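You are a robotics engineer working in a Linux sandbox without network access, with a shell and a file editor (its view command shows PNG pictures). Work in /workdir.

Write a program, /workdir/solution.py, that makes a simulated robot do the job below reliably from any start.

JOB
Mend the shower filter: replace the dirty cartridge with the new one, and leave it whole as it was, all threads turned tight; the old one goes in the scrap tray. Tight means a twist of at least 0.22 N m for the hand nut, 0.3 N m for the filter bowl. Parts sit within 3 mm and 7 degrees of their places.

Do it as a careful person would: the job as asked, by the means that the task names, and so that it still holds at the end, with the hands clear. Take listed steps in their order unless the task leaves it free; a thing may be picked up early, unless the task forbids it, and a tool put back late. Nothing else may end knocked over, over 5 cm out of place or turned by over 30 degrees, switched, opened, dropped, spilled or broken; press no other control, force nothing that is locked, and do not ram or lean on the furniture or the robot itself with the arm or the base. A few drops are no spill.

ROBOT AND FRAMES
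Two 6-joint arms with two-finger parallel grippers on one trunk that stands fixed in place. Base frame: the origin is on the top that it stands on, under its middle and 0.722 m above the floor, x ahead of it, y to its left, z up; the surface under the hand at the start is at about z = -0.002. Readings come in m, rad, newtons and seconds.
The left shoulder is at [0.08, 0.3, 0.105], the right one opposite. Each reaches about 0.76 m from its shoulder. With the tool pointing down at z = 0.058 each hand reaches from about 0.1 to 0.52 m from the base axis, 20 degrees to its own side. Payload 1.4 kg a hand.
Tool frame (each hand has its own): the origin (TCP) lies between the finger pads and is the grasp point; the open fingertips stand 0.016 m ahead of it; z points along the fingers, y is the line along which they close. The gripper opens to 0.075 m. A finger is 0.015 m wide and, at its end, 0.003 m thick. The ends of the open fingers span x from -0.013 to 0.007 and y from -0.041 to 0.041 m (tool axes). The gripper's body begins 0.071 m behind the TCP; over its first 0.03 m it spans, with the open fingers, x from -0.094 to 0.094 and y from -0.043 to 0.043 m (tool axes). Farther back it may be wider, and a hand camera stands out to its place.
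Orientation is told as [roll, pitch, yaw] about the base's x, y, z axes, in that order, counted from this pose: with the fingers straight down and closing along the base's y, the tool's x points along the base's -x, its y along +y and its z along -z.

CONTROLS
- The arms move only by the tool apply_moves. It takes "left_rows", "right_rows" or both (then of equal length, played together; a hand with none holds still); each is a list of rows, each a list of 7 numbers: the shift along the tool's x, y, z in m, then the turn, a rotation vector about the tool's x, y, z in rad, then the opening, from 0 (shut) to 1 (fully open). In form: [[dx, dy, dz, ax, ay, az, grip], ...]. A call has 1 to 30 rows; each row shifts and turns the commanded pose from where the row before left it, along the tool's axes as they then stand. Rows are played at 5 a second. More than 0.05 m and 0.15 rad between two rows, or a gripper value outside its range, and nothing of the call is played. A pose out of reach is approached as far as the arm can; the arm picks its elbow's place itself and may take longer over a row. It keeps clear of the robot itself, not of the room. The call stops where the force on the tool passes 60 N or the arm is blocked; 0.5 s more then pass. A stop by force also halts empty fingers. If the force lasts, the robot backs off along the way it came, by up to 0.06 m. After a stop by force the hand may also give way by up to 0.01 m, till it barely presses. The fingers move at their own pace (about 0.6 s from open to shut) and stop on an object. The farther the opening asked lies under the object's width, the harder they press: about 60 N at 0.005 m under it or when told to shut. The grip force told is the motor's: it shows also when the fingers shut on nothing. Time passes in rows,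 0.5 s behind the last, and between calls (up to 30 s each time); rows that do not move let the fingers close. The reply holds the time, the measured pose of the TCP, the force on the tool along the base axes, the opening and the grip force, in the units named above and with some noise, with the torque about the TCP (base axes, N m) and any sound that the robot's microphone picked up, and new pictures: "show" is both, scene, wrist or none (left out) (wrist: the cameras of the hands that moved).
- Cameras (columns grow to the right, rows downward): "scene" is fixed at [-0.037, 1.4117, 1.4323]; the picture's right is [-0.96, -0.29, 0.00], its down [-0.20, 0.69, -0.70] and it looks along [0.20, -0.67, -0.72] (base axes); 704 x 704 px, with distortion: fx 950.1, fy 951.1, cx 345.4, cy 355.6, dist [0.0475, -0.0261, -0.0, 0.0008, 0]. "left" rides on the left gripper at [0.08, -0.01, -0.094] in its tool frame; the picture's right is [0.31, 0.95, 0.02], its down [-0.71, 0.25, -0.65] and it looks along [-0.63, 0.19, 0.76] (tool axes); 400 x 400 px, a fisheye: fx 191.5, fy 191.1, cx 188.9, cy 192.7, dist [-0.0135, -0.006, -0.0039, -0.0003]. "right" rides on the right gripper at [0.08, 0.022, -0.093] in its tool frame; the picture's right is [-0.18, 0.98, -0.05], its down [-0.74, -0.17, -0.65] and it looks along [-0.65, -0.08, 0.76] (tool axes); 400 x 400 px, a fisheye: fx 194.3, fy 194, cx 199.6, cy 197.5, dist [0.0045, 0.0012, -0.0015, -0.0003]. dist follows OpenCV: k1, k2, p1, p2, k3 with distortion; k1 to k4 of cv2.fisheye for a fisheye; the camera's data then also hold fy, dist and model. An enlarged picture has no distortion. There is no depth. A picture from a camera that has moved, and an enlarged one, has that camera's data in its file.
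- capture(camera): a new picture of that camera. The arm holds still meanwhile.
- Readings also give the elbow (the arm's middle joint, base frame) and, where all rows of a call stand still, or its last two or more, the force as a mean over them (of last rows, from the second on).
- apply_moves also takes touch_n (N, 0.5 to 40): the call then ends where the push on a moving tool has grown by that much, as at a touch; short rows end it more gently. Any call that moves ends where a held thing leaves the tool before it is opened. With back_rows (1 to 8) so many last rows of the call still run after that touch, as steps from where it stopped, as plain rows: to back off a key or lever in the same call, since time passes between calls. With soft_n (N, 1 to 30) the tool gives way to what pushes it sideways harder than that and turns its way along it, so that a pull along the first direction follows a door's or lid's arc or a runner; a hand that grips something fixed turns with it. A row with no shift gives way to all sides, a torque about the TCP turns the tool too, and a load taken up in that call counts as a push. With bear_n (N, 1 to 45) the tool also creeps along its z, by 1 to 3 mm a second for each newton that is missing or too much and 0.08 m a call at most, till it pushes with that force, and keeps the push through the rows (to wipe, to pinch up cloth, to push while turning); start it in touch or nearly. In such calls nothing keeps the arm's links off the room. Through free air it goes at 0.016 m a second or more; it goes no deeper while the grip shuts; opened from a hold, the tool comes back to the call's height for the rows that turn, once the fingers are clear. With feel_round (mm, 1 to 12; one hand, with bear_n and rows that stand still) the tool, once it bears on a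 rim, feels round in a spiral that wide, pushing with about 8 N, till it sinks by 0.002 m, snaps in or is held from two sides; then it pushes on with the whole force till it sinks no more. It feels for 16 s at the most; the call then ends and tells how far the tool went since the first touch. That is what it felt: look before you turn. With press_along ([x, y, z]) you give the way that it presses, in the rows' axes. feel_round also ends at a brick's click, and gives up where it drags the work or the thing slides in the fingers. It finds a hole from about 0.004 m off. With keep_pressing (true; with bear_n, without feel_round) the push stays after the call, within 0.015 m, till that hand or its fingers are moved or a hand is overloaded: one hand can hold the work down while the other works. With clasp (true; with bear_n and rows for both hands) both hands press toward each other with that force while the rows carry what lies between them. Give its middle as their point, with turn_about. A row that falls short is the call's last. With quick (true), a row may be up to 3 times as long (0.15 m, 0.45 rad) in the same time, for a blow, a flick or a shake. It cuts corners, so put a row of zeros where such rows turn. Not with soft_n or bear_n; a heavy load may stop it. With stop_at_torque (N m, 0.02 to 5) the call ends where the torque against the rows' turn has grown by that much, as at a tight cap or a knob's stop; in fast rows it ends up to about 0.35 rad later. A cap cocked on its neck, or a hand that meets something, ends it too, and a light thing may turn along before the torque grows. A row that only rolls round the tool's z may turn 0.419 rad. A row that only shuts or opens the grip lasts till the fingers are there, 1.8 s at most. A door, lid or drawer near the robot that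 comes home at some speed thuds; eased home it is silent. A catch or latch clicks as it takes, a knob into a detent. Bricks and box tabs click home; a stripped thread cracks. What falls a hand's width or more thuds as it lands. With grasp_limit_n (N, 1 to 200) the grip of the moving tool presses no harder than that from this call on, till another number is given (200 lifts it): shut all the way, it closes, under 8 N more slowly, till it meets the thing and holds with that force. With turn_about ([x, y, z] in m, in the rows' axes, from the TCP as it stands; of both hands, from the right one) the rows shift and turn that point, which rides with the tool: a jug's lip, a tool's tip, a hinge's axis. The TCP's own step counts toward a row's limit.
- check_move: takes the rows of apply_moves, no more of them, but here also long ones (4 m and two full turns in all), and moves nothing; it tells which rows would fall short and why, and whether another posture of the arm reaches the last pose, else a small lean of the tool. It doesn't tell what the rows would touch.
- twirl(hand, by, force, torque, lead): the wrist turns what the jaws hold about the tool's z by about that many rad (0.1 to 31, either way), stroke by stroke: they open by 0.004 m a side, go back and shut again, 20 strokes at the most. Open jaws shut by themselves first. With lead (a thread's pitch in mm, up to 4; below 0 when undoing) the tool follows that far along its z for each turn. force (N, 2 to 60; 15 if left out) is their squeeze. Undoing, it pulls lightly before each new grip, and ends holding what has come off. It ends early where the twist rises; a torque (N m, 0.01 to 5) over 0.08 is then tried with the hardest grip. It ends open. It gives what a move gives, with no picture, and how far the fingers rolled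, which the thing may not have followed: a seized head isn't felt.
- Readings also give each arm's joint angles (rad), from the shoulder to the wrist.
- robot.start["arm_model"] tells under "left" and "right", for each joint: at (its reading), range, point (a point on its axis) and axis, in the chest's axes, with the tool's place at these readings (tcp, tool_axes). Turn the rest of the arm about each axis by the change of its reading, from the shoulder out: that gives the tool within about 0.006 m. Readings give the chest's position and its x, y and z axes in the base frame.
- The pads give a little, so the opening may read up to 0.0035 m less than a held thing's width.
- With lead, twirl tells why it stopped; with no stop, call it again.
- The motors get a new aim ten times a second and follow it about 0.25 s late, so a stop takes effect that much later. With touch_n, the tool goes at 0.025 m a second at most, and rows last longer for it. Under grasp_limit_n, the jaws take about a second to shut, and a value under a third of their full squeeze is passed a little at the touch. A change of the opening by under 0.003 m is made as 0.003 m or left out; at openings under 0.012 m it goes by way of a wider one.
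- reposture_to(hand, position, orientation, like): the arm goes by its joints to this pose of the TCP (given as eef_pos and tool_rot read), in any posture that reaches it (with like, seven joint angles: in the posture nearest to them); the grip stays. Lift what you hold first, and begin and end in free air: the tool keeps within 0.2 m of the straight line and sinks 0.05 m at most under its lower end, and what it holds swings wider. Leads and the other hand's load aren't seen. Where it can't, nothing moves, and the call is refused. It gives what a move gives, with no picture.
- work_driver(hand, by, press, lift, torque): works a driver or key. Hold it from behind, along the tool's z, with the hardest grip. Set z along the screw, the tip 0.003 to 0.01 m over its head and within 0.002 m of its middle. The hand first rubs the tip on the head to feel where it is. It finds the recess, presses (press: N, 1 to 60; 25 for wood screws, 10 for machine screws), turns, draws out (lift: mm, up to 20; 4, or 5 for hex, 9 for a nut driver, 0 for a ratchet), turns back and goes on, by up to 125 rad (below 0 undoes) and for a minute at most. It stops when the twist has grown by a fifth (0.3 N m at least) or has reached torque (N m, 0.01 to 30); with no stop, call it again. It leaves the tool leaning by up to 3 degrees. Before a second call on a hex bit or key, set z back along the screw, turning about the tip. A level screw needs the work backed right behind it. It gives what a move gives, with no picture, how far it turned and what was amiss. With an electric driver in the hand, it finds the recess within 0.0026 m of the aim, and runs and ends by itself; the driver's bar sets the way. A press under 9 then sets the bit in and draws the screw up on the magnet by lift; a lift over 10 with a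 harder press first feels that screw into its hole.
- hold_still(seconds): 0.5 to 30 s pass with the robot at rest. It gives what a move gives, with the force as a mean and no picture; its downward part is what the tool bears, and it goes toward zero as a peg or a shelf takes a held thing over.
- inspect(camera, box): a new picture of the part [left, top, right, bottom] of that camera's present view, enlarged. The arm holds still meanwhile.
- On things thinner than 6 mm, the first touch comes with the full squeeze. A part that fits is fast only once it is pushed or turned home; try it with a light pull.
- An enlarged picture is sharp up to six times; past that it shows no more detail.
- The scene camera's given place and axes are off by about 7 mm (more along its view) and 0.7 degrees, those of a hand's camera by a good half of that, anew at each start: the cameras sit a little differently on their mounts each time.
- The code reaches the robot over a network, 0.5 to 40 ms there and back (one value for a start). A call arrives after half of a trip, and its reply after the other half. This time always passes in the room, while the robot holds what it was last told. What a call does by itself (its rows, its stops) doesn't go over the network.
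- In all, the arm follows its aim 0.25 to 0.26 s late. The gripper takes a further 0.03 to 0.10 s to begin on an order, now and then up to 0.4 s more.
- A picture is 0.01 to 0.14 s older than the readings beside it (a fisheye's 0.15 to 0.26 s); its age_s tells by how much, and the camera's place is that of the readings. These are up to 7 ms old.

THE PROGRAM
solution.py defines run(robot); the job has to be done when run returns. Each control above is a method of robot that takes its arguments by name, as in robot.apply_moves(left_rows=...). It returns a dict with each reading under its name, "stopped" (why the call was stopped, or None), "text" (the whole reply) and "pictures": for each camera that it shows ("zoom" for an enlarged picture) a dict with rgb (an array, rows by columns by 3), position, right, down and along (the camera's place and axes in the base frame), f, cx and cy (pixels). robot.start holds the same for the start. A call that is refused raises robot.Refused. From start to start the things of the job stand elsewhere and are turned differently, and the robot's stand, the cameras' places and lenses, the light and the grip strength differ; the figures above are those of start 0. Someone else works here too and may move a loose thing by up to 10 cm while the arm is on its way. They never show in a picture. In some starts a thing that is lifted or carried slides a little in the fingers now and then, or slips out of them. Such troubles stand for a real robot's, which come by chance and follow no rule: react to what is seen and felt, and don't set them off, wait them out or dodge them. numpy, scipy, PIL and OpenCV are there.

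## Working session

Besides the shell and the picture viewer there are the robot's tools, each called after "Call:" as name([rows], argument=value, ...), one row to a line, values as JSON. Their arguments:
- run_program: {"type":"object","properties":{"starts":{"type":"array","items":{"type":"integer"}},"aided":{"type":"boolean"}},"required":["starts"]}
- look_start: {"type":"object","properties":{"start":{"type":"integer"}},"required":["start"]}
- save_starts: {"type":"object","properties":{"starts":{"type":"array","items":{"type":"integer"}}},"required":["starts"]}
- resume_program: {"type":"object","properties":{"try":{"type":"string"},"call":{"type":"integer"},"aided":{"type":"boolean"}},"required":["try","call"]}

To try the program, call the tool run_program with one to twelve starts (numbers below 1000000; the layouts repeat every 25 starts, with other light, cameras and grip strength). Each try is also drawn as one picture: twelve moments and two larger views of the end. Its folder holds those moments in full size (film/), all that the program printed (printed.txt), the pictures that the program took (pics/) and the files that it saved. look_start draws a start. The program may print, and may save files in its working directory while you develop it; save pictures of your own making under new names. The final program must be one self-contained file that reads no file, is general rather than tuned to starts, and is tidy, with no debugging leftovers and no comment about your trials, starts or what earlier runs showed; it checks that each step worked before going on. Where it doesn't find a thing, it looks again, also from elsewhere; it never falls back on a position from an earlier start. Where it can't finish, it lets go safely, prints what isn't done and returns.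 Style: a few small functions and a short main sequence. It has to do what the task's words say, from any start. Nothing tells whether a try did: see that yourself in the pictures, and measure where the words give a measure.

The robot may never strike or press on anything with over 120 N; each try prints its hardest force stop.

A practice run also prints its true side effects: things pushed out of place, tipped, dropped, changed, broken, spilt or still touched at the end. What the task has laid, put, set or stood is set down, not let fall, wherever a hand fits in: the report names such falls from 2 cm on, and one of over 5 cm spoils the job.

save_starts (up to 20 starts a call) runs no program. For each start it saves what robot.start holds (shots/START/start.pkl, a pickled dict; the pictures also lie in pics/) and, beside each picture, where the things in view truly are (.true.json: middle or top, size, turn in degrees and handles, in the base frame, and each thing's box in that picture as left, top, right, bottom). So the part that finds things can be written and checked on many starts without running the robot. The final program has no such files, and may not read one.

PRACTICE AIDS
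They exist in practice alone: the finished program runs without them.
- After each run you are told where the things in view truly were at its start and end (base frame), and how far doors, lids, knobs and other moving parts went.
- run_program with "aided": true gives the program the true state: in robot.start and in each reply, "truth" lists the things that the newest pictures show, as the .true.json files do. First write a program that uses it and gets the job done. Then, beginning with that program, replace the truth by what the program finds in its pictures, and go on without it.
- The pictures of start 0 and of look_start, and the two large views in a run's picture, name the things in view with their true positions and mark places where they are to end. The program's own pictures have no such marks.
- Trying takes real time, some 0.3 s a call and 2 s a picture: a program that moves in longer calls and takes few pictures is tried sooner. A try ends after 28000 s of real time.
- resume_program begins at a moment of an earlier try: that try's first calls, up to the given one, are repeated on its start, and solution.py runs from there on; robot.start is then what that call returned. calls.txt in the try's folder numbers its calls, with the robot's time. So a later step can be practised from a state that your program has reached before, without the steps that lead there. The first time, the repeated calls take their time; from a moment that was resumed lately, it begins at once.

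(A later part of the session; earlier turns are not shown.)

```bash
cd /workdir && mkdir -p dev && cat > dev/mont.py <<'E'
import sys
from PIL import Image, ImageDraw
def mont(files,out,cols=3,size=None):
    ims=[Image.open(f).convert('RGB') for f in files]
    if size: ims=[i.resize((size,int(size*i.height/i.width)),Image.LANCZOS) for i in ims]
    w=max(i.width for i in ims);h=max(i.height for i in ims)
    rows=(len(ims)+cols-1)//cols
    M=Image.new('RGB',(w*cols,h*rows))
    for k,(i,f) in enumerate(zip(ims,files)):
        M.paste(i,((k%cols)*w,(k//cols)*h))
        ImageDraw.Draw(M).text(((k%cols)*w+3,(k//cols)*h+3),f[-32:],fill=(255,0,255))
    M.save(out)
if __name__=='__main__':
    mont(sys.argv[4:],sys.argv[1],int(sys.argv[2]),int(sys.argv[3]) or None)
E
python3 dev/mont.py dev/m1.png 3 0 shots/{0,1,2,3,4,5}/pics/000_scene.png
python3 dev/mont.py dev/m2.png 3 0 shots/{7,8,9,10,11,12}/pics/000_scene.png
python3 dev/mont.py dev/m3.png 3 0 shots/{13,14,15,16,17,18}/pics/000_scene.png
python3 dev/mont.py dev/m4.png 3 0 shots/{19,20,22,23,40,43}/pics/000_scene.png
python3 - <<'E'
import json,glob,pickle
for s in range(50):
    try: t=json.load(open(f'shots/{s}/pics/000_scene.true.json'))
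    except: continue
    d=pickle.load(open(f'shots/{s}/start.pkl','rb'))
    print('==',s,d['left_eef_pos'],d['right_eef_pos'],d['pictures']['scene']['position'],d['pictures']['scene']['f'])
    for x in sorted(t['things'],key=lambda x:x['name']):
        if any(w in x['name'] for w in ['cartr','spacer','carbon','filter','scrap','service','nut','ring','seal','screen']):
            print('   ',{k:v for k,v in x.items() if k!='box'})
E
```

```text
== 0 [0.3954, 0.2957, 0.1299] [0.3977, -0.2953, 0.1041] [-0.037   1.4117  1.4323] 950.1
    {'name': 'carbon block', 'centre': [0.328, 0.218, 0.099], 'size': [0.042, 0.042, 0.03], 'yaw': -98.0, 'tilt': 0, 'foot_top_z': [0.084, 0.114]}
    {'name': 'dirty cartridge', 'centre': [0.328, 0.218, 0.058], 'size': [0.042, 0.042, 0.035], 'yaw': -98.0, 'tilt': 0, 'foot_top_z': [0.04, 0.076]}
    {'name': 'filter bowl', 'centre': [0.328, 0.218, 0.098], 'size': [0.065, 0.065, 0.112], 'yaw': 92.0, 'tilt': 0, 'foot_top_z': [0.042, 0.154]}
    {'name': 'filter head', 'centre': [0.328, 0.218, 0.066], 'size': [0.089, 0.074, 0.113], 'yaw': -101.0, 'tilt': 0, 'foot_top_z': [0.009, 0.122]}
    {'name': 'filter leaflet', 'centre': [0.617, 0.476, 0.13], 'size': [0.42, 0.193, 0.265], 'yaw': -105.0, 'tilt': 0, 'foot_top_z': [-0.002, 0.263]}
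    {'name': 'new cartridge', 'centre': [0.188, -0.256, 0.017], 'size': [0.042, 0.042, 0.035], 'yaw': -16.0, 'tilt': 90, 'foot_top_z': [-0.01, 0.044]}
    {'name': 'scrap tray', 'top': [0.339, 0.01, 0.013], 'size': [0.106, 0.074], 'yaw': 38.0}
    {'name': 'scrap tray', 'centre': [0.339, 0.01, 0.019], 'size': [0.116, 0.084, 0.02], 'yaw': 38.0, 'tilt': 0, 'foot_top_z': [0.009, 0.029]}
    {'name': 'service board', 'centre': [0.314, 0.146, 0.007], 'size': [0.762, 0.223, 0.018], 'yaw': -101.0, 'tilt': 0, 'foot_top_z': [-0.002, 0.015]}
    {'name': 'spacer disc', 'centre': [0.328, 0.218, 0.08], 'size': [0.046, 0.046, 0.008], 'yaw': -98.0, 'tilt': 0, 'foot_top_z': [0.076, 0.084]}
== 1 [0.397, 0.2951, 0.1234] [0.3974, -0.2949, 0.1116] [-0.2608  0.9164  0.7207] 569.4
    {'name': 'carbon block', 'centre': [0.312, 0.26, 0.102], 'size': [0.042, 0.042, 0.03], 'yaw': -109.0, 'tilt': 6, 'foot_top_z': [0.085, 0.12]}
    {'name': 'dirty cartridge', 'centre': [0.317, 0.258, 0.062], 'size': [0.042, 0.042, 0.035], 'yaw': -105.0, 'tilt': 6, 'foot_top_z': [0.042, 0.082]}
    {'name': 'filter bowl', 'centre': [0.312, 0.26, 0.1], 'size': [0.065, 0.065, 0.113], 'yaw': -107.0, 'tilt': 6, 'foot_top_z': [0.04, 0.16]}
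    {'name': 'filter head', 'centre': [0.316, 0.259, 0.069], 'size': [0.09, 0.075, 0.114], 'yaw': -109.0, 'tilt': 6, 'foot_top_z': [0.008, 0.13]}
    {'name': 'filter leaflet', 'centre': [0.553, 0.551, 0.13], 'size': [0.42, 0.193, 0.265], 'yaw': -91.0, 'tilt': 0, 'foot_top_z': [-0.003, 0.262]}
    {'name': 'new cartridge', 'centre': [0.267, -0.223, 0.015], 'size': [0.042, 0.042, 0.035], 'yaw': -154.0, 'tilt': 0, 'foot_top_z': [-0.003, 0.033]}
    {'name': 'scrap tray', 'top': [0.375, 0.069, 0.013], 'size': [0.097, 0.075], 'yaw': -28.0}
    {'name': 'scrap tray', 'centre': [0.375, 0.069, 0.02], 'size': [0.106, 0.084, 0.024], 'yaw': -28.0, 'tilt': 0, 'foot_top_z': [0.008, 0.032]}
    {'name': 'service board', 'centre': [0.308, 0.189, 0.006], 'size': [0.765, 0.224, 0.018], 'yaw': -94.0, 'tilt': 0, 'foot_top_z': [-0.003, 0.015]}
    {'name': 'spacer disc', 'centre': [0.314, 0.259, 0.083], 'size': [0.047, 0.047, 0.008], 'yaw': -109.0, 'tilt': 6, 'foot_top_z': [0.077, 0.09]}
== 2 [0.3965, 0.2955, 0.134] [0.3968, -0.2953, 0.1243] [-0.3005  0.927   0.7803] 593.1
    {'name': 'carbon block', 'centre': [0.263, 0.344, 0.105], 'size': [0.044, 0.044, 0.031], 'yaw': -82.0, 'tilt': 0, 'foot_top_z': [0.089, 0.121]}
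    {'name': 'dirty cartridge', 'centre': [0.264, 0.344, 0.062], 'size': [0.044, 0.044, 0.037], 'yaw': -82.0, 'tilt': 0, 'foot_top_z': [0.043, 0.08]}
    {'name': 'filter bowl', 'centre': [0.264, 0.344, 0.104], 'size': [0.068, 0.068, 0.119], 'yaw': 172.0, 'tilt': 0, 'foot_top_z': [0.045, 0.163]}
    {'name': 'filter head', 'centre': [0.264, 0.344, 0.07], 'size': [0.094, 0.078, 0.12], 'yaw': -82.0, 'tilt': 0, 'foot_top_z': [0.01, 0.13]}
    {'name': 'filter leaflet', 'centre': [0.467, 0.655, 0.131], 'size': [0.42, 0.193, 0.265], 'yaw': -82.0, 'tilt': 0, 'foot_top_z': [-0.002, 0.263]}
    {'name': 'new cartridge', 'centre': [0.316, -0.153, 0.023], 'size': [0.044, 0.044, 0.037], 'yaw': -17.0, 'tilt': 21, 'foot_top_z': [-0.005, 0.051]}
    {'name': 'scrap tray', 'top': [0.335, 0.209, 0.014], 'size': [0.094, 0.079], 'yaw': -178.0}
    {'name': 'scrap tray', 'centre': [0.335, 0.209, 0.021], 'size': [0.103, 0.089, 0.023], 'yaw': -178.0, 'tilt': 0, 'foot_top_z': [0.01, 0.033]}
    {'name': 'service board', 'centre': [0.275, 0.265, 0.007], 'size': [0.804, 0.235, 0.019], 'yaw': -82.0, 'tilt': 0, 'foot_top_z': [-0.002, 0.017]}
    {'name': 'spacer disc', 'centre': [0.264, 0.344, 0.085], 'size': [0.049, 0.049, 0.009], 'yaw': -82.0, 'tilt': 0, 'foot_top_z': [0.08, 0.089]}
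== 3 [0.3047, 0.2957, 0.1218] [0.3977, -0.2945, 0.1235] [-0.4535  0.4806  0.4028] 593.4
    {'name': 'carbon block', 'centre': [0.277, -0.136, 0.099], 'size': [0.045, 0.045, 0.032], 'yaw': -81.0, 'tilt': 0, 'foot_top_z': [0.083, 0.115]}
    {'name': 'dirty cartridge', 'centre': [0.277, -0.136, 0.055], 'size': [0.045, 0.045, 0.038], 'yaw': -81.0, 'tilt': 0, 'foot_top_z': [0.036, 0.074]}
    {'name': 'filter bowl', 'centre': [0.277, -0.136, 0.096], 'size': [0.069, 0.069, 0.12], 'yaw': -81.0, 'tilt': 0, 'foot_top_z': [0.036, 0.156]}
    {'name': 'filter head', 'centre': [0.277, -0.136, 0.063], 'size': [0.095, 0.079, 0.121], 'yaw': -81.0, 'tilt': 0, 'foot_top_z': [0.003, 0.124]}
    {'name': 'filter leaflet', 'centre': [0.483, 0.182, 0.123], 'size': [0.42, 0.193, 0.265], 'yaw': -82.0, 'tilt': 0, 'foot_top_z': [-0.009, 0.256]}
    {'name': 'hand nut', 'centre': [0.277, -0.136, 0.12], 'size': [0.028, 0.028, 0.012], 'yaw': -81.0, 'tilt': 0, 'foot_top_z': [0.114, 0.126]}
    {'name': 'new cartridge', 'centre': [0.341, -0.523, 0.021], 'size': [0.045, 0.045, 0.038], 'yaw': -95.0, 'tilt': 0, 'foot_top_z': [0.003, 0.04]}
    {'name': 'scrap tray', 'top': [0.354, -0.35, 0.006], 'size': [0.108, 0.078], 'yaw': -64.0}
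    {'name': 'scrap tray', 'centre': [0.354, -0.35, 0.013], 'size': [0.119, 0.087, 0.021], 'yaw': -64.0, 'tilt': 0, 'foot_top_z': [0.003, 0.024]}
    {'name': 'service board', 'centre': [0.29, -0.214, 0.0], 'size': [0.813, 0.238, 0.019], 'yaw': -81.0, 'tilt': 0, 'foot_top_z': [-0.009, 0.009]}
    {'name': 'spacer disc', 'centre': [0.277, -0.136, 0.078], 'size': [0.05, 0.05, 0.009], 'yaw': -81.0, 'tilt': 0, 'foot_top_z': [0.074, 0.083]}
== 4 [0.3928, 0.2955, 0.1312] [0.3972, -0.2954, 0.1203] [-0.6376 -0.3708  1.574 ] 950.1
    {'name': 'carbon block', 'centre': [0.336, 0.244, 0.094], 'size': [0.042, 0.042, 0.03], 'yaw': -101.0, 'tilt': 0, 'foot_top_z': [0.079, 0.109]}
    {'name': 'dirty cartridge', 'centre': [0.336, 0.244, 0.053], 'size': [0.042, 0.042, 0.036], 'yaw': -101.0, 'tilt': 0, 'foot_top_z': [0.035, 0.071]}
    {'name': 'filter bowl', 'centre': [0.337, 0.244, 0.092], 'size': [0.065, 0.065, 0.113], 'yaw': -101.0, 'tilt': 0, 'foot_top_z': [0.036, 0.149]}
    {'name': 'filter head', 'centre': [0.337, 0.244, 0.061], 'size': [0.09, 0.075, 0.114], 'yaw': -101.0, 'tilt': 0, 'foot_top_z': [0.004, 0.118]}
    {'name': 'filter leaflet', 'centre': [0.622, 0.483, 0.125], 'size': [0.42, 0.193, 0.265], 'yaw': -101.0, 'tilt': 0, 'foot_top_z': [-0.008, 0.258]}
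    {'name': 'new cartridge', 'centre': [0.18, -0.207, 0.017], 'size': [0.042, 0.042, 0.036], 'yaw': 121.0, 'tilt': 23, 'foot_top_z': [-0.011, 0.045]}
    {'name': 'scrap tray', 'top': [0.374, 0.106, 0.007], 'size': [0.102, 0.079], 'yaw': -99.0}
    {'name': 'scrap tray', 'centre': [0.374, 0.106, 0.014], 'size': [0.112, 0.089, 0.021], 'yaw': -99.0, 'tilt': 0, 'foot_top_z': [0.004, 0.024]}
    {'name': 'service board', 'centre': [0.321, 0.17, 0.001], 'size': [0.767, 0.225, 0.018], 'yaw': -101.0, 'tilt': 0, 'foot_top_z': [-0.008, 0.01]}
    {'name': 'spacer disc', 'centre': [0.336, 0.244, 0.075], 'size': [0.047, 0.047, 0.008], 'yaw': -101.0, 'tilt': 0, 'foot_top_z': [0.071, 0.079]}
== 5 [0.3924, 0.2951, 0.1219] [0.3972, -0.2949, 0.1237] [0.063  0.9266 0.8247] 748.6
    {'name': 'carbon block', 'centre': [0.36, 0.169, 0.105], 'size': [0.044, 0.044, 0.031], 'yaw': -101.0, 'tilt': 0, 'foot_top_z': [0.09, 0.121]}
    {'name': 'dirty cartridge', 'centre': [0.36, 0.169, 0.062], 'size': [0.044, 0.044, 0.037], 'yaw': -101.0, 'tilt': 0, 'foot_top_z': [0.044, 0.081]}
    {'name': 'filter bowl', 'centre': [0.36, 0.169, 0.105], 'size': [0.068, 0.068, 0.118], 'yaw': -105.0, 'tilt': 0, 'foot_top_z': [0.046, 0.164]}
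    {'name': 'filter head', 'centre': [0.36, 0.169, 0.07], 'size': [0.094, 0.078, 0.119], 'yaw': -101.0, 'tilt': 0, 'foot_top_z': [0.011, 0.13]}
    {'name': 'filter leaflet', 'centre': [0.666, 0.398, 0.131], 'size': [0.42, 0.193, 0.265], 'yaw': -102.0, 'tilt': 0, 'foot_top_z': [-0.001, 0.264]}
    {'name': 'new cartridge', 'centre': [0.167, -0.121, 0.024], 'size': [0.044, 0.044, 0.037], 'yaw': 140.0, 'tilt': 22, 'foot_top_z': [-0.004, 0.052]}
    {'name': 'scrap tray', 'top': [0.4, -0.001, 0.015], 'size': [0.094, 0.077], 'yaw': -98.0}
    {'name': 'scrap tray', 'centre': [0.4, -0.001, 0.022], 'size': [0.104, 0.086, 0.023], 'yaw': -98.0, 'tilt': 0, 'foot_top_z': [0.011, 0.034]}
    {'name': 'service board', 'centre': [0.345, 0.093, 0.008], 'size': [0.8, 0.234, 0.019], 'yaw': -101.0, 'tilt': 0, 'foot_top_z': [-0.001, 0.017]}
    {'name': 'spacer disc', 'centre': [0.36, 0.169, 0.085], 'size': [0.049, 0.049, 0.009], 'yaw': -101.0, 'tilt': 0, 'foot_top_z': [0.081, 0.09]}
== 7 [0.3978, 0.2949, 0.1307] [0.3952, -0.2953, 0.1281] [-0.0176  0.8241  0.8699] 544.7
    {'name': 'carbon block', 'centre': [0.333, 0.208, 0.097], 'size': [0.042, 0.042, 0.03], 'yaw': -104.0, 'tilt': 0, 'foot_top_z': [0.082, 0.112]}
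    {'name': 'dirty cartridge', 'centre': [0.333, 0.208, 0.056], 'size': [0.042, 0.042, 0.036], 'yaw': -104.0, 'tilt': 0, 'foot_top_z': [0.038, 0.074]}
    {'name': 'filter bowl', 'centre': [0.333, 0.208, 0.096], 'size': [0.066, 0.066, 0.114], 'yaw': 167.0, 'tilt': 0, 'foot_top_z': [0.039, 0.153]}
    {'name': 'filter head', 'centre': [0.333, 0.208, 0.063], 'size': [0.09, 0.075, 0.115], 'yaw': -104.0, 'tilt': 0, 'foot_top_z': [0.006, 0.121]}
    {'name': 'filter leaflet', 'centre': [0.625, 0.433, 0.127], 'size': [0.42, 0.193, 0.265], 'yaw': -105.0, 'tilt': 0, 'foot_top_z': [-0.006, 0.26]}
    {'name': 'new cartridge', 'centre': [0.208, -0.228, 0.024], 'size': [0.042, 0.042, 0.036], 'yaw': -79.0, 'tilt': 0, 'foot_top_z': [0.006, 0.042]}
    {'name': 'scrap tray', 'centre': [0.33, 0.073, 0.017], 'size': [0.11, 0.095, 0.022], 'yaw': 75.0, 'tilt': 0, 'foot_top_z': [0.006, 0.028]}
    {'name': 'service board', 'centre': [0.316, 0.135, 0.003], 'size': [0.772, 0.226, 0.018], 'yaw': -104.0, 'tilt': 0, 'foot_top_z': [-0.006, 0.012]}
    {'name': 'spacer disc', 'centre': [0.333, 0.208, 0.078], 'size': [0.047, 0.047, 0.008], 'yaw': -104.0, 'tilt': 0, 'foot_top_z': [0.074, 0.082]}
== 8 [0.3969, 0.2953, 0.1213] [0.3971, -0.2948, 0.124] [-0.4022  1.7717  1.5002] 959.6
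    {'name': 'carbon block', 'centre': [0.346, 0.126, 0.093], 'size': [0.042, 0.042, 0.03], 'yaw': -104.0, 'tilt': 0, 'foot_top_z': [0.078, 0.108]}
    {'name': 'dirty cartridge', 'centre': [0.346, 0.126, 0.052], 'size': [0.042, 0.042, 0.036], 'yaw': -104.0, 'tilt': 0, 'foot_top_z': [0.034, 0.07]}
    {'name': 'filter bowl', 'centre': [0.346, 0.126, 0.092], 'size': [0.066, 0.066, 0.114], 'yaw': 97.0, 'tilt': 0, 'foot_top_z': [0.035, 0.149]}
    {'name': 'filter head', 'centre': [0.346, 0.126, 0.06], 'size': [0.091, 0.076, 0.115], 'yaw': -104.0, 'tilt': 0, 'foot_top_z': [0.002, 0.117]}
    {'name': 'filter leaflet', 'centre': [0.654, 0.346, 0.123], 'size': [0.42, 0.193, 0.265], 'yaw': -104.0, 'tilt': 0, 'foot_top_z': [-0.009, 0.256]}
    {'name': 'new cartridge', 'centre': [0.243, -0.299, 0.02], 'size': [0.042, 0.042, 0.036], 'yaw': -102.0, 'tilt': 0, 'foot_top_z': [0.002, 0.038]}
    {'name': 'scrap tray', 'top': [0.411, -0.014, 0.006], 'size': [0.097, 0.084], 'yaw': 174.0}
    {'name': 'scrap tray', 'centre': [0.411, -0.014, 0.013], 'size': [0.106, 0.094, 0.022], 'yaw': 174.0, 'tilt': 0, 'foot_top_z': [0.002, 0.024]}
    {'name': 'service board', 'centre': [0.328, 0.052, 0.0], 'size': [0.774, 0.227, 0.018], 'yaw': -104.0, 'tilt': 0, 'foot_top_z': [-0.009, 0.009]}
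    {'name': 'spacer disc', 'centre': [0.346, 0.126, 0.074], 'size': [0.047, 0.047, 0.008], 'yaw': -104.0, 'tilt': 0, 'foot_top_z': [0.07, 0.078]}
== 9 [0.3042, 0.2954, 0.1314] [0.3986, -0.2947, 0.1237] [-0.632  -0.88    1.2353] 950.1
    {'name': 'carbon block', 'centre': [0.367, 0.235, 0.105], 'size': [0.043, 0.043, 0.03], 'yaw': -77.0, 'tilt': 0, 'foot_top_z': [0.09, 0.12]}
    {'name': 'dirty cartridge', 'centre': [0.368, 0.235, 0.063], 'size': [0.043, 0.043, 0.036], 'yaw': -77.0, 'tilt': 0, 'foot_top_z': [0.045, 0.081]}
    {'name': 'filter bowl', 'centre': [0.367, 0.235, 0.103], 'size': [0.066, 0.066, 0.114], 'yaw': 84.0, 'tilt': 0, 'foot_top_z': [0.046, 0.16]}
    {'name': 'filter head', 'centre': [0.367, 0.235, 0.071], 'size': [0.091, 0.076, 0.115], 'yaw': -64.0, 'tilt': 0, 'foot_top_z': [0.013, 0.128]}
    {'name': 'filter leaflet', 'centre': [0.613, 0.482, 0.128], 'size': [0.42, 0.193, 0.265], 'yaw': -96.0, 'tilt': 0, 'foot_top_z': [-0.005, 0.26]}
    {'name': 'new cartridge', 'centre': [0.23, -0.208, 0.024], 'size': [0.043, 0.043, 0.036], 'yaw': -69.0, 'tilt': 0, 'foot_top_z': [0.006, 0.042]}
    {'name': 'scrap tray', 'top': [0.37, 0.061, 0.01], 'size': [0.098, 0.078], 'yaw': -3.0}
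    {'name': 'scrap tray', 'centre': [0.37, 0.061, 0.017], 'size': [0.108, 0.088, 0.021], 'yaw': -3.0, 'tilt': 0, 'foot_top_z': [0.006, 0.028]}
    {'name': 'service board', 'centre': [0.313, 0.146, 0.004], 'size': [0.775, 0.227, 0.018], 'yaw': -98.0, 'tilt': 0, 'foot_top_z': [-0.005, 0.013]}
    {'name': 'spacer disc', 'centre': [0.367, 0.235, 0.085], 'size': [0.047, 0.047, 0.009], 'yaw': -78.0, 'tilt': 0, 'foot_top_z': [0.081, 0.09]}
== 10 [0.3038, 0.2955, 0.1367] [0.3962, -0.2954, 0.1237] [ 0.0641 -1.0071  0.4977] 949.3
    {'name': 'carbon block', 'centre': [0.282, -0.11, 0.1], 'size': [0.043, 0.043, 0.03], 'yaw': -76.0, 'tilt': 0, 'foot_top_z': [0.085, 0.115]}
    {'name': 'dirty cartridge', 'centre': [0.282, -0.11, 0.058], 'size': [0.043, 0.043, 0.036], 'yaw': -76.0, 'tilt': 0, 'foot_top_z': [0.04, 0.076]}
    {'name': 'filter bowl', 'centre': [0.282, -0.11, 0.098], 'size': [0.066, 0.066, 0.114], 'yaw': -76.0, 'tilt': 0, 'foot_top_z': [0.04, 0.155]}
    {'name': 'filter head', 'centre': [0.282, -0.11, 0.066], 'size': [0.091, 0.076, 0.115], 'yaw': -76.0, 'tilt': 0, 'foot_top_z': [0.008, 0.123]}
    {'name': 'filter leaflet', 'centre': [0.458, 0.229, 0.129], 'size': [0.42, 0.193, 0.265], 'yaw': -74.0, 'tilt': 0, 'foot_top_z': [-0.003, 0.262]}
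    {'name': 'hand nut', 'centre': [0.282, -0.11, 0.122], 'size': [0.026, 0.026, 0.011], 'yaw': -107.0, 'tilt': 0, 'foot_top_z': [0.116, 0.127]}
    {'name': 'new cartridge', 'centre': [0.385, -0.506, 0.026], 'size': [0.043, 0.043, 0.036], 'yaw': -147.0, 'tilt': 0, 'foot_top_z': [0.008, 0.044]}
    {'name': 'scrap tray', 'top': [0.363, -0.35, 0.012], 'size': [0.099, 0.078], 'yaw': 79.0}
    {'name': 'scrap tray', 'centre': [0.363, -0.35, 0.02], 'size': [0.109, 0.087, 0.024], 'yaw': 79.0, 'tilt': 0, 'foot_top_z': [0.008, 0.032]}
    {'name': 'service board', 'centre': [0.3, -0.184, 0.006], 'size': [0.775, 0.227, 0.018], 'yaw': -76.0, 'tilt': 0, 'foot_top_z': [-0.003, 0.015]}
    {'name': 'spacer disc', 'centre': [0.282, -0.11, 0.08], 'size': [0.047, 0.047, 0.009], 'yaw': -76.0, 'tilt': 0, 'foot_top_z': [0.076, 0.085]}
== 11 [0.3971, 0.2954, 0.129] [0.397, -0.2956, 0.1282] [-0.542   0.7902  1.0784] 792.7
    {'name': 'carbon block', 'centre': [0.271, 0.126, 0.095], 'size': [0.043, 0.043, 0.03], 'yaw': -83.0, 'tilt': 0, 'foot_top_z': [0.08, 0.11]}
    {'name': 'dirty cartridge', 'centre': [0.271, 0.126, 0.054], 'size': [0.043, 0.043, 0.036], 'yaw': -83.0, 'tilt': 0, 'foot_top_z': [0.036, 0.072]}
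    {'name': 'filter bowl', 'centre': [0.271, 0.126, 0.093], 'size': [0.066, 0.066, 0.114], 'yaw': -32.0, 'tilt': 0, 'foot_top_z': [0.036, 0.15]}
    {'name': 'filter head', 'centre': [0.271, 0.126, 0.061], 'size': [0.091, 0.076, 0.115], 'yaw': -83.0, 'tilt': 0, 'foot_top_z': [0.003, 0.119]}
    {'name': 'filter leaflet', 'centre': [0.478, 0.445, 0.125], 'size': [0.42, 0.193, 0.265], 'yaw': -83.0, 'tilt': 0, 'foot_top_z': [-0.008, 0.257]}
    {'name': 'new cartridge', 'centre': [0.228, -0.238, 0.021], 'size': [0.043, 0.043, 0.036], 'yaw': 179.0, 'tilt': 0, 'foot_top_z': [0.003, 0.039]}
    {'name': 'scrap tray', 'top': [0.369, -0.171, 0.008], 'size': [0.097, 0.086], 'yaw': -169.0}
    {'name': 'scrap tray', 'centre': [0.369, -0.171, 0.015], 'size': [0.106, 0.096, 0.023], 'yaw': -169.0, 'tilt': 0, 'foot_top_z': [0.003, 0.026]}
    {'name': 'service board', 'centre': [0.281, 0.051, 0.001], 'size': [0.775, 0.227, 0.018], 'yaw': -83.0, 'tilt': 0, 'foot_top_z': [-0.008, 0.01]}
    {'name': 'spacer disc', 'centre': [0.271, 0.126, 0.076], 'size': [0.047, 0.047, 0.009], 'yaw': -83.0, 'tilt': 0, 'foot_top_z': [0.072, 0.08]}
== 12 [0.3952, 0.2954, 0.1211] [0.3962, -0.2948, 0.1244] [-0.2054  0.8651  0.7078] 579.2
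    {'name': 'carbon block', 'centre': [0.338, 0.207, 0.101], 'size': [0.045, 0.045, 0.032], 'yaw': -97.0, 'tilt': 0, 'foot_top_z': [0.085, 0.117]}
    {'name': 'dirty cartridge', 'centre': [0.338, 0.207, 0.057], 'size': [0.045, 0.045, 0.038], 'yaw': -97.0, 'tilt': 0, 'foot_top_z': [0.039, 0.076]}
    {'name': 'filter bowl', 'centre': [0.338, 0.207, 0.099], 'size': [0.069, 0.069, 0.12], 'yaw': -97.0, 'tilt': 0, 'foot_top_z': [0.039, 0.159]}
    {'name': 'filter head', 'centre': [0.338, 0.207, 0.065], 'size': [0.095, 0.079, 0.121], 'yaw': -97.0, 'tilt': 0, 'foot_top_z': [0.005, 0.126]}
    {'name': 'filter leaflet', 'centre': [0.619, 0.464, 0.126], 'size': [0.42, 0.193, 0.265], 'yaw': -97.0, 'tilt': 0, 'foot_top_z': [-0.007, 0.258]}
    {'name': 'new cartridge', 'centre': [0.304, -0.242, 0.024], 'size': [0.045, 0.045, 0.038], 'yaw': 19.0, 'tilt': 0, 'foot_top_z': [0.005, 0.043]}
    {'name': 'scrap tray', 'top': [0.386, 0.019, 0.009], 'size': [0.106, 0.079], 'yaw': 83.0}
    {'name': 'scrap tray', 'centre': [0.386, 0.019, 0.017], 'size': [0.117, 0.089, 0.024], 'yaw': 83.0, 'tilt': 0, 'foot_top_z': [0.005, 0.029]}
    {'name': 'service board', 'centre': [0.328, 0.128, 0.002], 'size': [0.813, 0.238, 0.019], 'yaw': -97.0, 'tilt': 0, 'foot_top_z': [-0.007, 0.012]}
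    {'name': 'spacer disc', 'centre': [0.338, 0.207, 0.081], 'size': [0.05, 0.05, 0.009], 'yaw': -97.0, 'tilt': 0, 'foot_top_z': [0.076, 0.085]}
== 13 [0.1626, 0.5409, 0.1316] [0.3966, -0.2952, 0.1238] [-0.1792  0.8999  1.2721] 874.3
    {'name': 'carbon block', 'centre': [0.363, 0.274, 0.1], 'size': [0.044, 0.044, 0.031], 'yaw': -100.0, 'tilt': 0, 'foot_top_z': [0.085, 0.116]}
    {'name': 'dirty cartridge', 'centre': [0.363, 0.274, 0.058], 'size': [0.044, 0.044, 0.037], 'yaw': -100.0, 'tilt': 0, 'foot_top_z': [0.039, 0.076]}
    {'name': 'filter bowl', 'centre': [0.363, 0.274, 0.099], 'size': [0.067, 0.067, 0.117], 'yaw': -10.0, 'tilt': 0, 'foot_top_z': [0.04, 0.157]}
    {'name': 'filter head', 'centre': [0.363, 0.274, 0.066], 'size': [0.093, 0.077, 0.118], 'yaw': -100.0, 'tilt': 0, 'foot_top_z': [0.007, 0.125]}
    {'name': 'hand nut', 'centre': [0.363, 0.274, 0.124], 'size': [0.027, 0.027, 0.012], 'yaw': -43.0, 'tilt': 0, 'foot_top_z': [0.118, 0.13]}
    {'name': 'new cartridge', 'centre': [0.299, -0.003, 0.025], 'size': [0.044, 0.044, 0.037], 'yaw': -15.0, 'tilt': 0, 'foot_top_z': [0.007, 0.043]}
    {'name': 'scrap tray', 'top': [0.391, 0.125, 0.011], 'size': [0.106, 0.075], 'yaw': -83.0}
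    {'name': 'scrap tray', 'centre': [0.391, 0.125, 0.017], 'size': [0.117, 0.084, 0.022], 'yaw': -83.0, 'tilt': 0, 'foot_top_z': [0.007, 0.028]}
    {'name': 'service board', 'centre': [0.349, 0.198, 0.004], 'size': [0.794, 0.232, 0.018], 'yaw': -100.0, 'tilt': 0, 'foot_top_z': [-0.005, 0.013]}
    {'name': 'spacer disc', 'centre': [0.363, 0.274, 0.081], 'size': [0.048, 0.048, 0.009], 'yaw': -100.0, 'tilt': 0, 'foot_top_z': [0.076, 0.085]}
== 14 [0.3978, 0.2947, 0.1294] [0.3969, -0.2955, 0.128] [-0.4204  1.0071  1.0925] 749.8
    {'name': 'carbon block', 'centre': [0.298, 0.266, 0.099], 'size': [0.042, 0.042, 0.03], 'yaw': -91.0, 'tilt': 0, 'foot_top_z': [0.084, 0.114]}
    {'name': 'dirty cartridge', 'centre': [0.297, 0.267, 0.058], 'size': [0.042, 0.042, 0.036], 'yaw': -89.0, 'tilt': 0, 'foot_top_z': [0.04, 0.076]}
    {'name': 'filter bowl', 'centre': [0.298, 0.267, 0.097], 'size': [0.065, 0.065, 0.113], 'yaw': -37.0, 'tilt': 0, 'foot_top_z': [0.04, 0.153]}
    {'name': 'filter head', 'centre': [0.298, 0.267, 0.065], 'size': [0.09, 0.075, 0.114], 'yaw': -93.0, 'tilt': 0, 'foot_top_z': [0.008, 0.122]}
    {'name': 'filter leaflet', 'centre': [0.58, 0.53, 0.13], 'size': [0.42, 0.193, 0.265], 'yaw': -95.0, 'tilt': 0, 'foot_top_z': [-0.003, 0.262]}
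    {'name': 'new cartridge', 'centre': [0.218, -0.205, 0.021], 'size': [0.042, 0.042, 0.036], 'yaw': -79.0, 'tilt': 21, 'foot_top_z': [-0.005, 0.047]}
    {'name': 'scrap tray', 'top': [0.29, 0.055, 0.013], 'size': [0.099, 0.075], 'yaw': -114.0}
    {'name': 'scrap tray', 'centre': [0.29, 0.055, 0.02], 'size': [0.109, 0.084, 0.023], 'yaw': -114.0, 'tilt': 0, 'foot_top_z': [0.008, 0.032]}
    {'name': 'service board', 'centre': [0.294, 0.191, 0.006], 'size': [0.766, 0.224, 0.018], 'yaw': -93.0, 'tilt': 0, 'foot_top_z': [-0.003, 0.015]}
    {'name': 'spacer disc', 'centre': [0.298, 0.267, 0.08], 'size': [0.047, 0.047, 0.008], 'yaw': -89.0, 'tilt': 0, 'foot_top_z': [0.076, 0.084]}
== 16 [0.3964, 0.2946, 0.1207] [0.3963, -0.2949, 0.1242] [-0.3009 -0.6849  0.5005] 909.7
    {'name': 'carbon block', 'centre': [0.317, 0.031, 0.096], 'size': [0.042, 0.042, 0.03], 'yaw': -101.0, 'tilt': 0, 'foot_top_z': [0.081, 0.11]}
    {'name': 'dirty cartridge', 'centre': [0.317, 0.031, 0.055], 'size': [0.042, 0.042, 0.035], 'yaw': -101.0, 'tilt': 0, 'foot_top_z': [0.038, 0.073]}
    {'name': 'filter bowl', 'centre': [0.317, 0.031, 0.094], 'size': [0.064, 0.064, 0.112], 'yaw': -6.0, 'tilt': 0, 'foot_top_z': [0.038, 0.15]}
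    {'name': 'filter head', 'centre': [0.317, 0.031, 0.063], 'size': [0.089, 0.074, 0.113], 'yaw': -101.0, 'tilt': 0, 'foot_top_z': [0.006, 0.119]}
    {'name': 'filter leaflet', 'centre': [0.624, 0.271, 0.128], 'size': [0.42, 0.193, 0.265], 'yaw': -97.0, 'tilt': 0, 'foot_top_z': [-0.005, 0.26]}
    {'name': 'hand nut', 'centre': [0.317, 0.031, 0.116], 'size': [0.026, 0.026, 0.011], 'yaw': -101.0, 'tilt': 0, 'foot_top_z': [0.11, 0.122]}
    {'name': 'new cartridge', 'centre': [0.205, -0.382, 0.024], 'size': [0.042, 0.042, 0.035], 'yaw': -18.0, 'tilt': 0, 'foot_top_z': [0.006, 0.041]}
    {'name': 'scrap tray', 'top': [0.259, -0.272, 0.01], 'size': [0.096, 0.078], 'yaw': -120.0}
    {'name': 'scrap tray', 'centre': [0.259, -0.272, 0.017], 'size': [0.106, 0.088, 0.022], 'yaw': -120.0, 'tilt': 0, 'foot_top_z': [0.006, 0.028]}
    {'name': 'service board', 'centre': [0.304, -0.042, 0.004], 'size': [0.758, 0.222, 0.018], 'yaw': -101.0, 'tilt': 0, 'foot_top_z': [-0.005, 0.013]}
    {'name': 'spacer disc', 'centre': [0.317, 0.031, 0.077], 'size': [0.046, 0.046, 0.008], 'yaw': -101.0, 'tilt': 0, 'foot_top_z': [0.073, 0.081]}
== 17 [0.3866, 0.222, 0.1266] [0.3969, -0.2945, 0.124] [-0.8614  0.7989  0.5179] 832.9
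    {'name': 'carbon block', 'centre': [0.277, 0.145, 0.101], 'size': [0.043, 0.043, 0.03], 'yaw': -76.0, 'tilt': 0, 'foot_top_z': [0.086, 0.117]}
    {'name': 'dirty cartridge', 'centre': [0.277, 0.145, 0.06], 'size': [0.043, 0.043, 0.036], 'yaw': -76.0, 'tilt': 0, 'foot_top_z': [0.042, 0.078]}
    {'name': 'filter bowl', 'centre': [0.277, 0.145, 0.099], 'size': [0.066, 0.066, 0.114], 'yaw': -76.0, 'tilt': 0, 'foot_top_z': [0.042, 0.157]}
    {'name': 'filter head', 'centre': [0.277, 0.145, 0.067], 'size': [0.091, 0.076, 0.115], 'yaw': -76.0, 'tilt': 0, 'foot_top_z': [0.01, 0.125]}
    {'name': 'filter leaflet', 'centre': [0.445, 0.486, 0.131], 'size': [0.42, 0.193, 0.265], 'yaw': -73.0, 'tilt': 0, 'foot_top_z': [-0.002, 0.264]}
    {'name': 'hand nut', 'centre': [0.277, 0.145, 0.122], 'size': [0.026, 0.026, 0.011], 'yaw': -76.0, 'tilt': 0, 'foot_top_z': [0.117, 0.128]}
    {'name': 'new cartridge', 'centre': [0.321, -0.188, 0.028], 'size': [0.043, 0.043, 0.036], 'yaw': 39.0, 'tilt': 0, 'foot_top_z': [0.01, 0.046]}
    {'name': 'scrap tray', 'top': [0.392, -0.105, 0.014], 'size': [0.108, 0.082], 'yaw': -72.0}
    {'name': 'scrap tray', 'centre': [0.392, -0.105, 0.02], 'size': [0.118, 0.092, 0.021], 'yaw': -72.0, 'tilt': 0, 'foot_top_z': [0.01, 0.031]}
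    {'name': 'service board', 'centre': [0.296, 0.071, 0.007], 'size': [0.776, 0.227, 0.018], 'yaw': -76.0, 'tilt': 0, 'foot_top_z': [-0.002, 0.016]}
    {'name': 'spacer disc', 'centre': [0.277, 0.145, 0.082], 'size': [0.047, 0.047, 0.009], 'yaw': -76.0, 'tilt': 0, 'foot_top_z': [0.078, 0.086]}
== 19 [0.3864, 0.2213, 0.1319] [0.3943, -0.2955, 0.1289] [-0.2868  1.4864  1.2258] 940.7
    {'name': 'carbon block', 'centre': [0.273, 0.208, 0.106], 'size': [0.044, 0.044, 0.032], 'yaw': -91.0, 'tilt': 0, 'foot_top_z': [0.091, 0.122]}
    {'name': 'dirty cartridge', 'centre': [0.273, 0.208, 0.063], 'size': [0.044, 0.044, 0.037], 'yaw': -91.0, 'tilt': 0, 'foot_top_z': [0.044, 0.082]}
    {'name': 'filter bowl', 'centre': [0.273, 0.208, 0.105], 'size': [0.069, 0.069, 0.119], 'yaw': 95.0, 'tilt': 0, 'foot_top_z': [0.046, 0.165]}
    {'name': 'filter head', 'centre': [0.273, 0.208, 0.071], 'size': [0.095, 0.079, 0.12], 'yaw': -91.0, 'tilt': 0, 'foot_top_z': [0.011, 0.131]}
    {'name': 'filter leaflet', 'centre': [0.514, 0.493, 0.132], 'size': [0.42, 0.193, 0.265], 'yaw': -89.0, 'tilt': 0, 'foot_top_z': [-0.001, 0.264]}
    {'name': 'new cartridge', 'centre': [0.238, -0.158, 0.03], 'size': [0.044, 0.044, 0.037], 'yaw': 60.0, 'tilt': 0, 'foot_top_z': [0.011, 0.048]}
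    {'name': 'scrap tray', 'top': [0.312, 0.061, 0.015], 'size': [0.097, 0.085], 'yaw': 103.0}
    {'name': 'scrap tray', 'centre': [0.312, 0.061, 0.022], 'size': [0.107, 0.095, 0.021], 'yaw': 103.0, 'tilt': 0, 'foot_top_z': [0.011, 0.032]}
    {'name': 'service board', 'centre': [0.272, 0.13, 0.008], 'size': [0.808, 0.236, 0.019], 'yaw': -91.0, 'tilt': 0, 'foot_top_z': [-0.001, 0.018]}
    {'name': 'spacer disc', 'centre': [0.273, 0.208, 0.086], 'size': [0.049, 0.049, 0.009], 'yaw': -91.0, 'tilt': 0, 'foot_top_z': [0.082, 0.091]}
== 20 [0.396, 0.2956, 0.1355] [0.3969, -0.295, 0.1319] [-0.5066 -1.0548  1.2529] 950.1
    {'name': 'carbon block', 'centre': [0.27, 0.212, 0.105], 'size': [0.045, 0.045, 0.032], 'yaw': -91.0, 'tilt': 0, 'foot_top_z': [0.089, 0.121]}
    {'name': 'dirty cartridge', 'centre': [0.27, 0.21, 0.061], 'size': [0.045, 0.045, 0.038], 'yaw': -91.0, 'tilt': 0, 'foot_top_z': [0.042, 0.08]}
    {'name': 'filter bowl', 'centre': [0.27, 0.211, 0.103], 'size': [0.069, 0.069, 0.12], 'yaw': 58.0, 'tilt': 0, 'foot_top_z': [0.043, 0.163]}
    {'name': 'filter head', 'centre': [0.27, 0.211, 0.069], 'size': [0.095, 0.079, 0.121], 'yaw': -91.0, 'tilt': 0, 'foot_top_z': [0.008, 0.13]}
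    {'name': 'filter leaflet', 'centre': [0.512, 0.498, 0.129], 'size': [0.42, 0.193, 0.265], 'yaw': -90.0, 'tilt': 0, 'foot_top_z': [-0.004, 0.262]}
    {'name': 'new cartridge', 'centre': [0.164, -0.152, 0.027], 'size': [0.045, 0.045, 0.038], 'yaw': -75.0, 'tilt': 0, 'foot_top_z': [0.008, 0.046]}
    {'name': 'scrap tray', 'top': [0.272, 0.073, 0.012], 'size': [0.1, 0.079], 'yaw': 0.0}
    {'name': 'scrap tray', 'centre': [0.272, 0.073, 0.02], 'size': [0.11, 0.089, 0.023], 'yaw': 0.0, 'tilt': 0, 'foot_top_z': [0.008, 0.031]}
    {'name': 'service board', 'centre': [0.269, 0.132, 0.006], 'size': [0.815, 0.238, 0.019], 'yaw': -91.0, 'tilt': 0, 'foot_top_z': [-0.004, 0.015]}
    {'name': 'spacer disc', 'centre': [0.27, 0.212, 0.084], 'size': [0.05, 0.05, 0.009], 'yaw': -91.0, 'tilt': 0, 'foot_top_z': [0.08, 0.089]}
== 23 [0.3976, 0.295, 0.1284] [0.3968, -0.2956, 0.1259] [-0.7047  1.7946  1.3887] 959.6
    {'name': 'carbon block', 'centre': [0.309, 0.214, 0.093], 'size': [0.042, 0.042, 0.03], 'yaw': -102.0, 'tilt': 0, 'foot_top_z': [0.078, 0.108]}
    {'name': 'dirty cartridge', 'centre': [0.309, 0.214, 0.052], 'size': [0.042, 0.042, 0.036], 'yaw': -101.0, 'tilt': 0, 'foot_top_z': [0.034, 0.07]}
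    {'name': 'filter bowl', 'centre': [0.31, 0.215, 0.092], 'size': [0.065, 0.065, 0.113], 'yaw': 137.0, 'tilt': 0, 'foot_top_z': [0.035, 0.149]}
    {'name': 'filter head', 'centre': [0.31, 0.215, 0.059], 'size': [0.09, 0.075, 0.114], 'yaw': -100.0, 'tilt': 0, 'foot_top_z': [0.002, 0.117]}
    {'name': 'filter leaflet', 'centre': [0.591, 0.456, 0.124], 'size': [0.42, 0.193, 0.265], 'yaw': -101.0, 'tilt': 0, 'foot_top_z': [-0.009, 0.256]}
    {'name': 'new cartridge', 'centre': [0.231, -0.227, 0.02], 'size': [0.042, 0.042, 0.036], 'yaw': 30.0, 'tilt': 0, 'foot_top_z': [0.002, 0.038]}
    {'name': 'scrap tray', 'top': [0.341, 0.031, 0.006], 'size': [0.093, 0.078], 'yaw': -160.0}
    {'name': 'scrap tray', 'centre': [0.341, 0.031, 0.014], 'size': [0.102, 0.088, 0.024], 'yaw': -160.0, 'tilt': 0, 'foot_top_z': [0.002, 0.026]}
    {'name': 'service board', 'centre': [0.295, 0.142, 0.0], 'size': [0.769, 0.225, 0.018], 'yaw': -100.0, 'tilt': 0, 'foot_top_z': [-0.009, 0.009]}
    {'name': 'spacer disc', 'centre': [0.309, 0.214, 0.074], 'size': [0.047, 0.047, 0.008], 'yaw': -102.0, 'tilt': 0, 'foot_top_z': [0.07, 0.078]}
```

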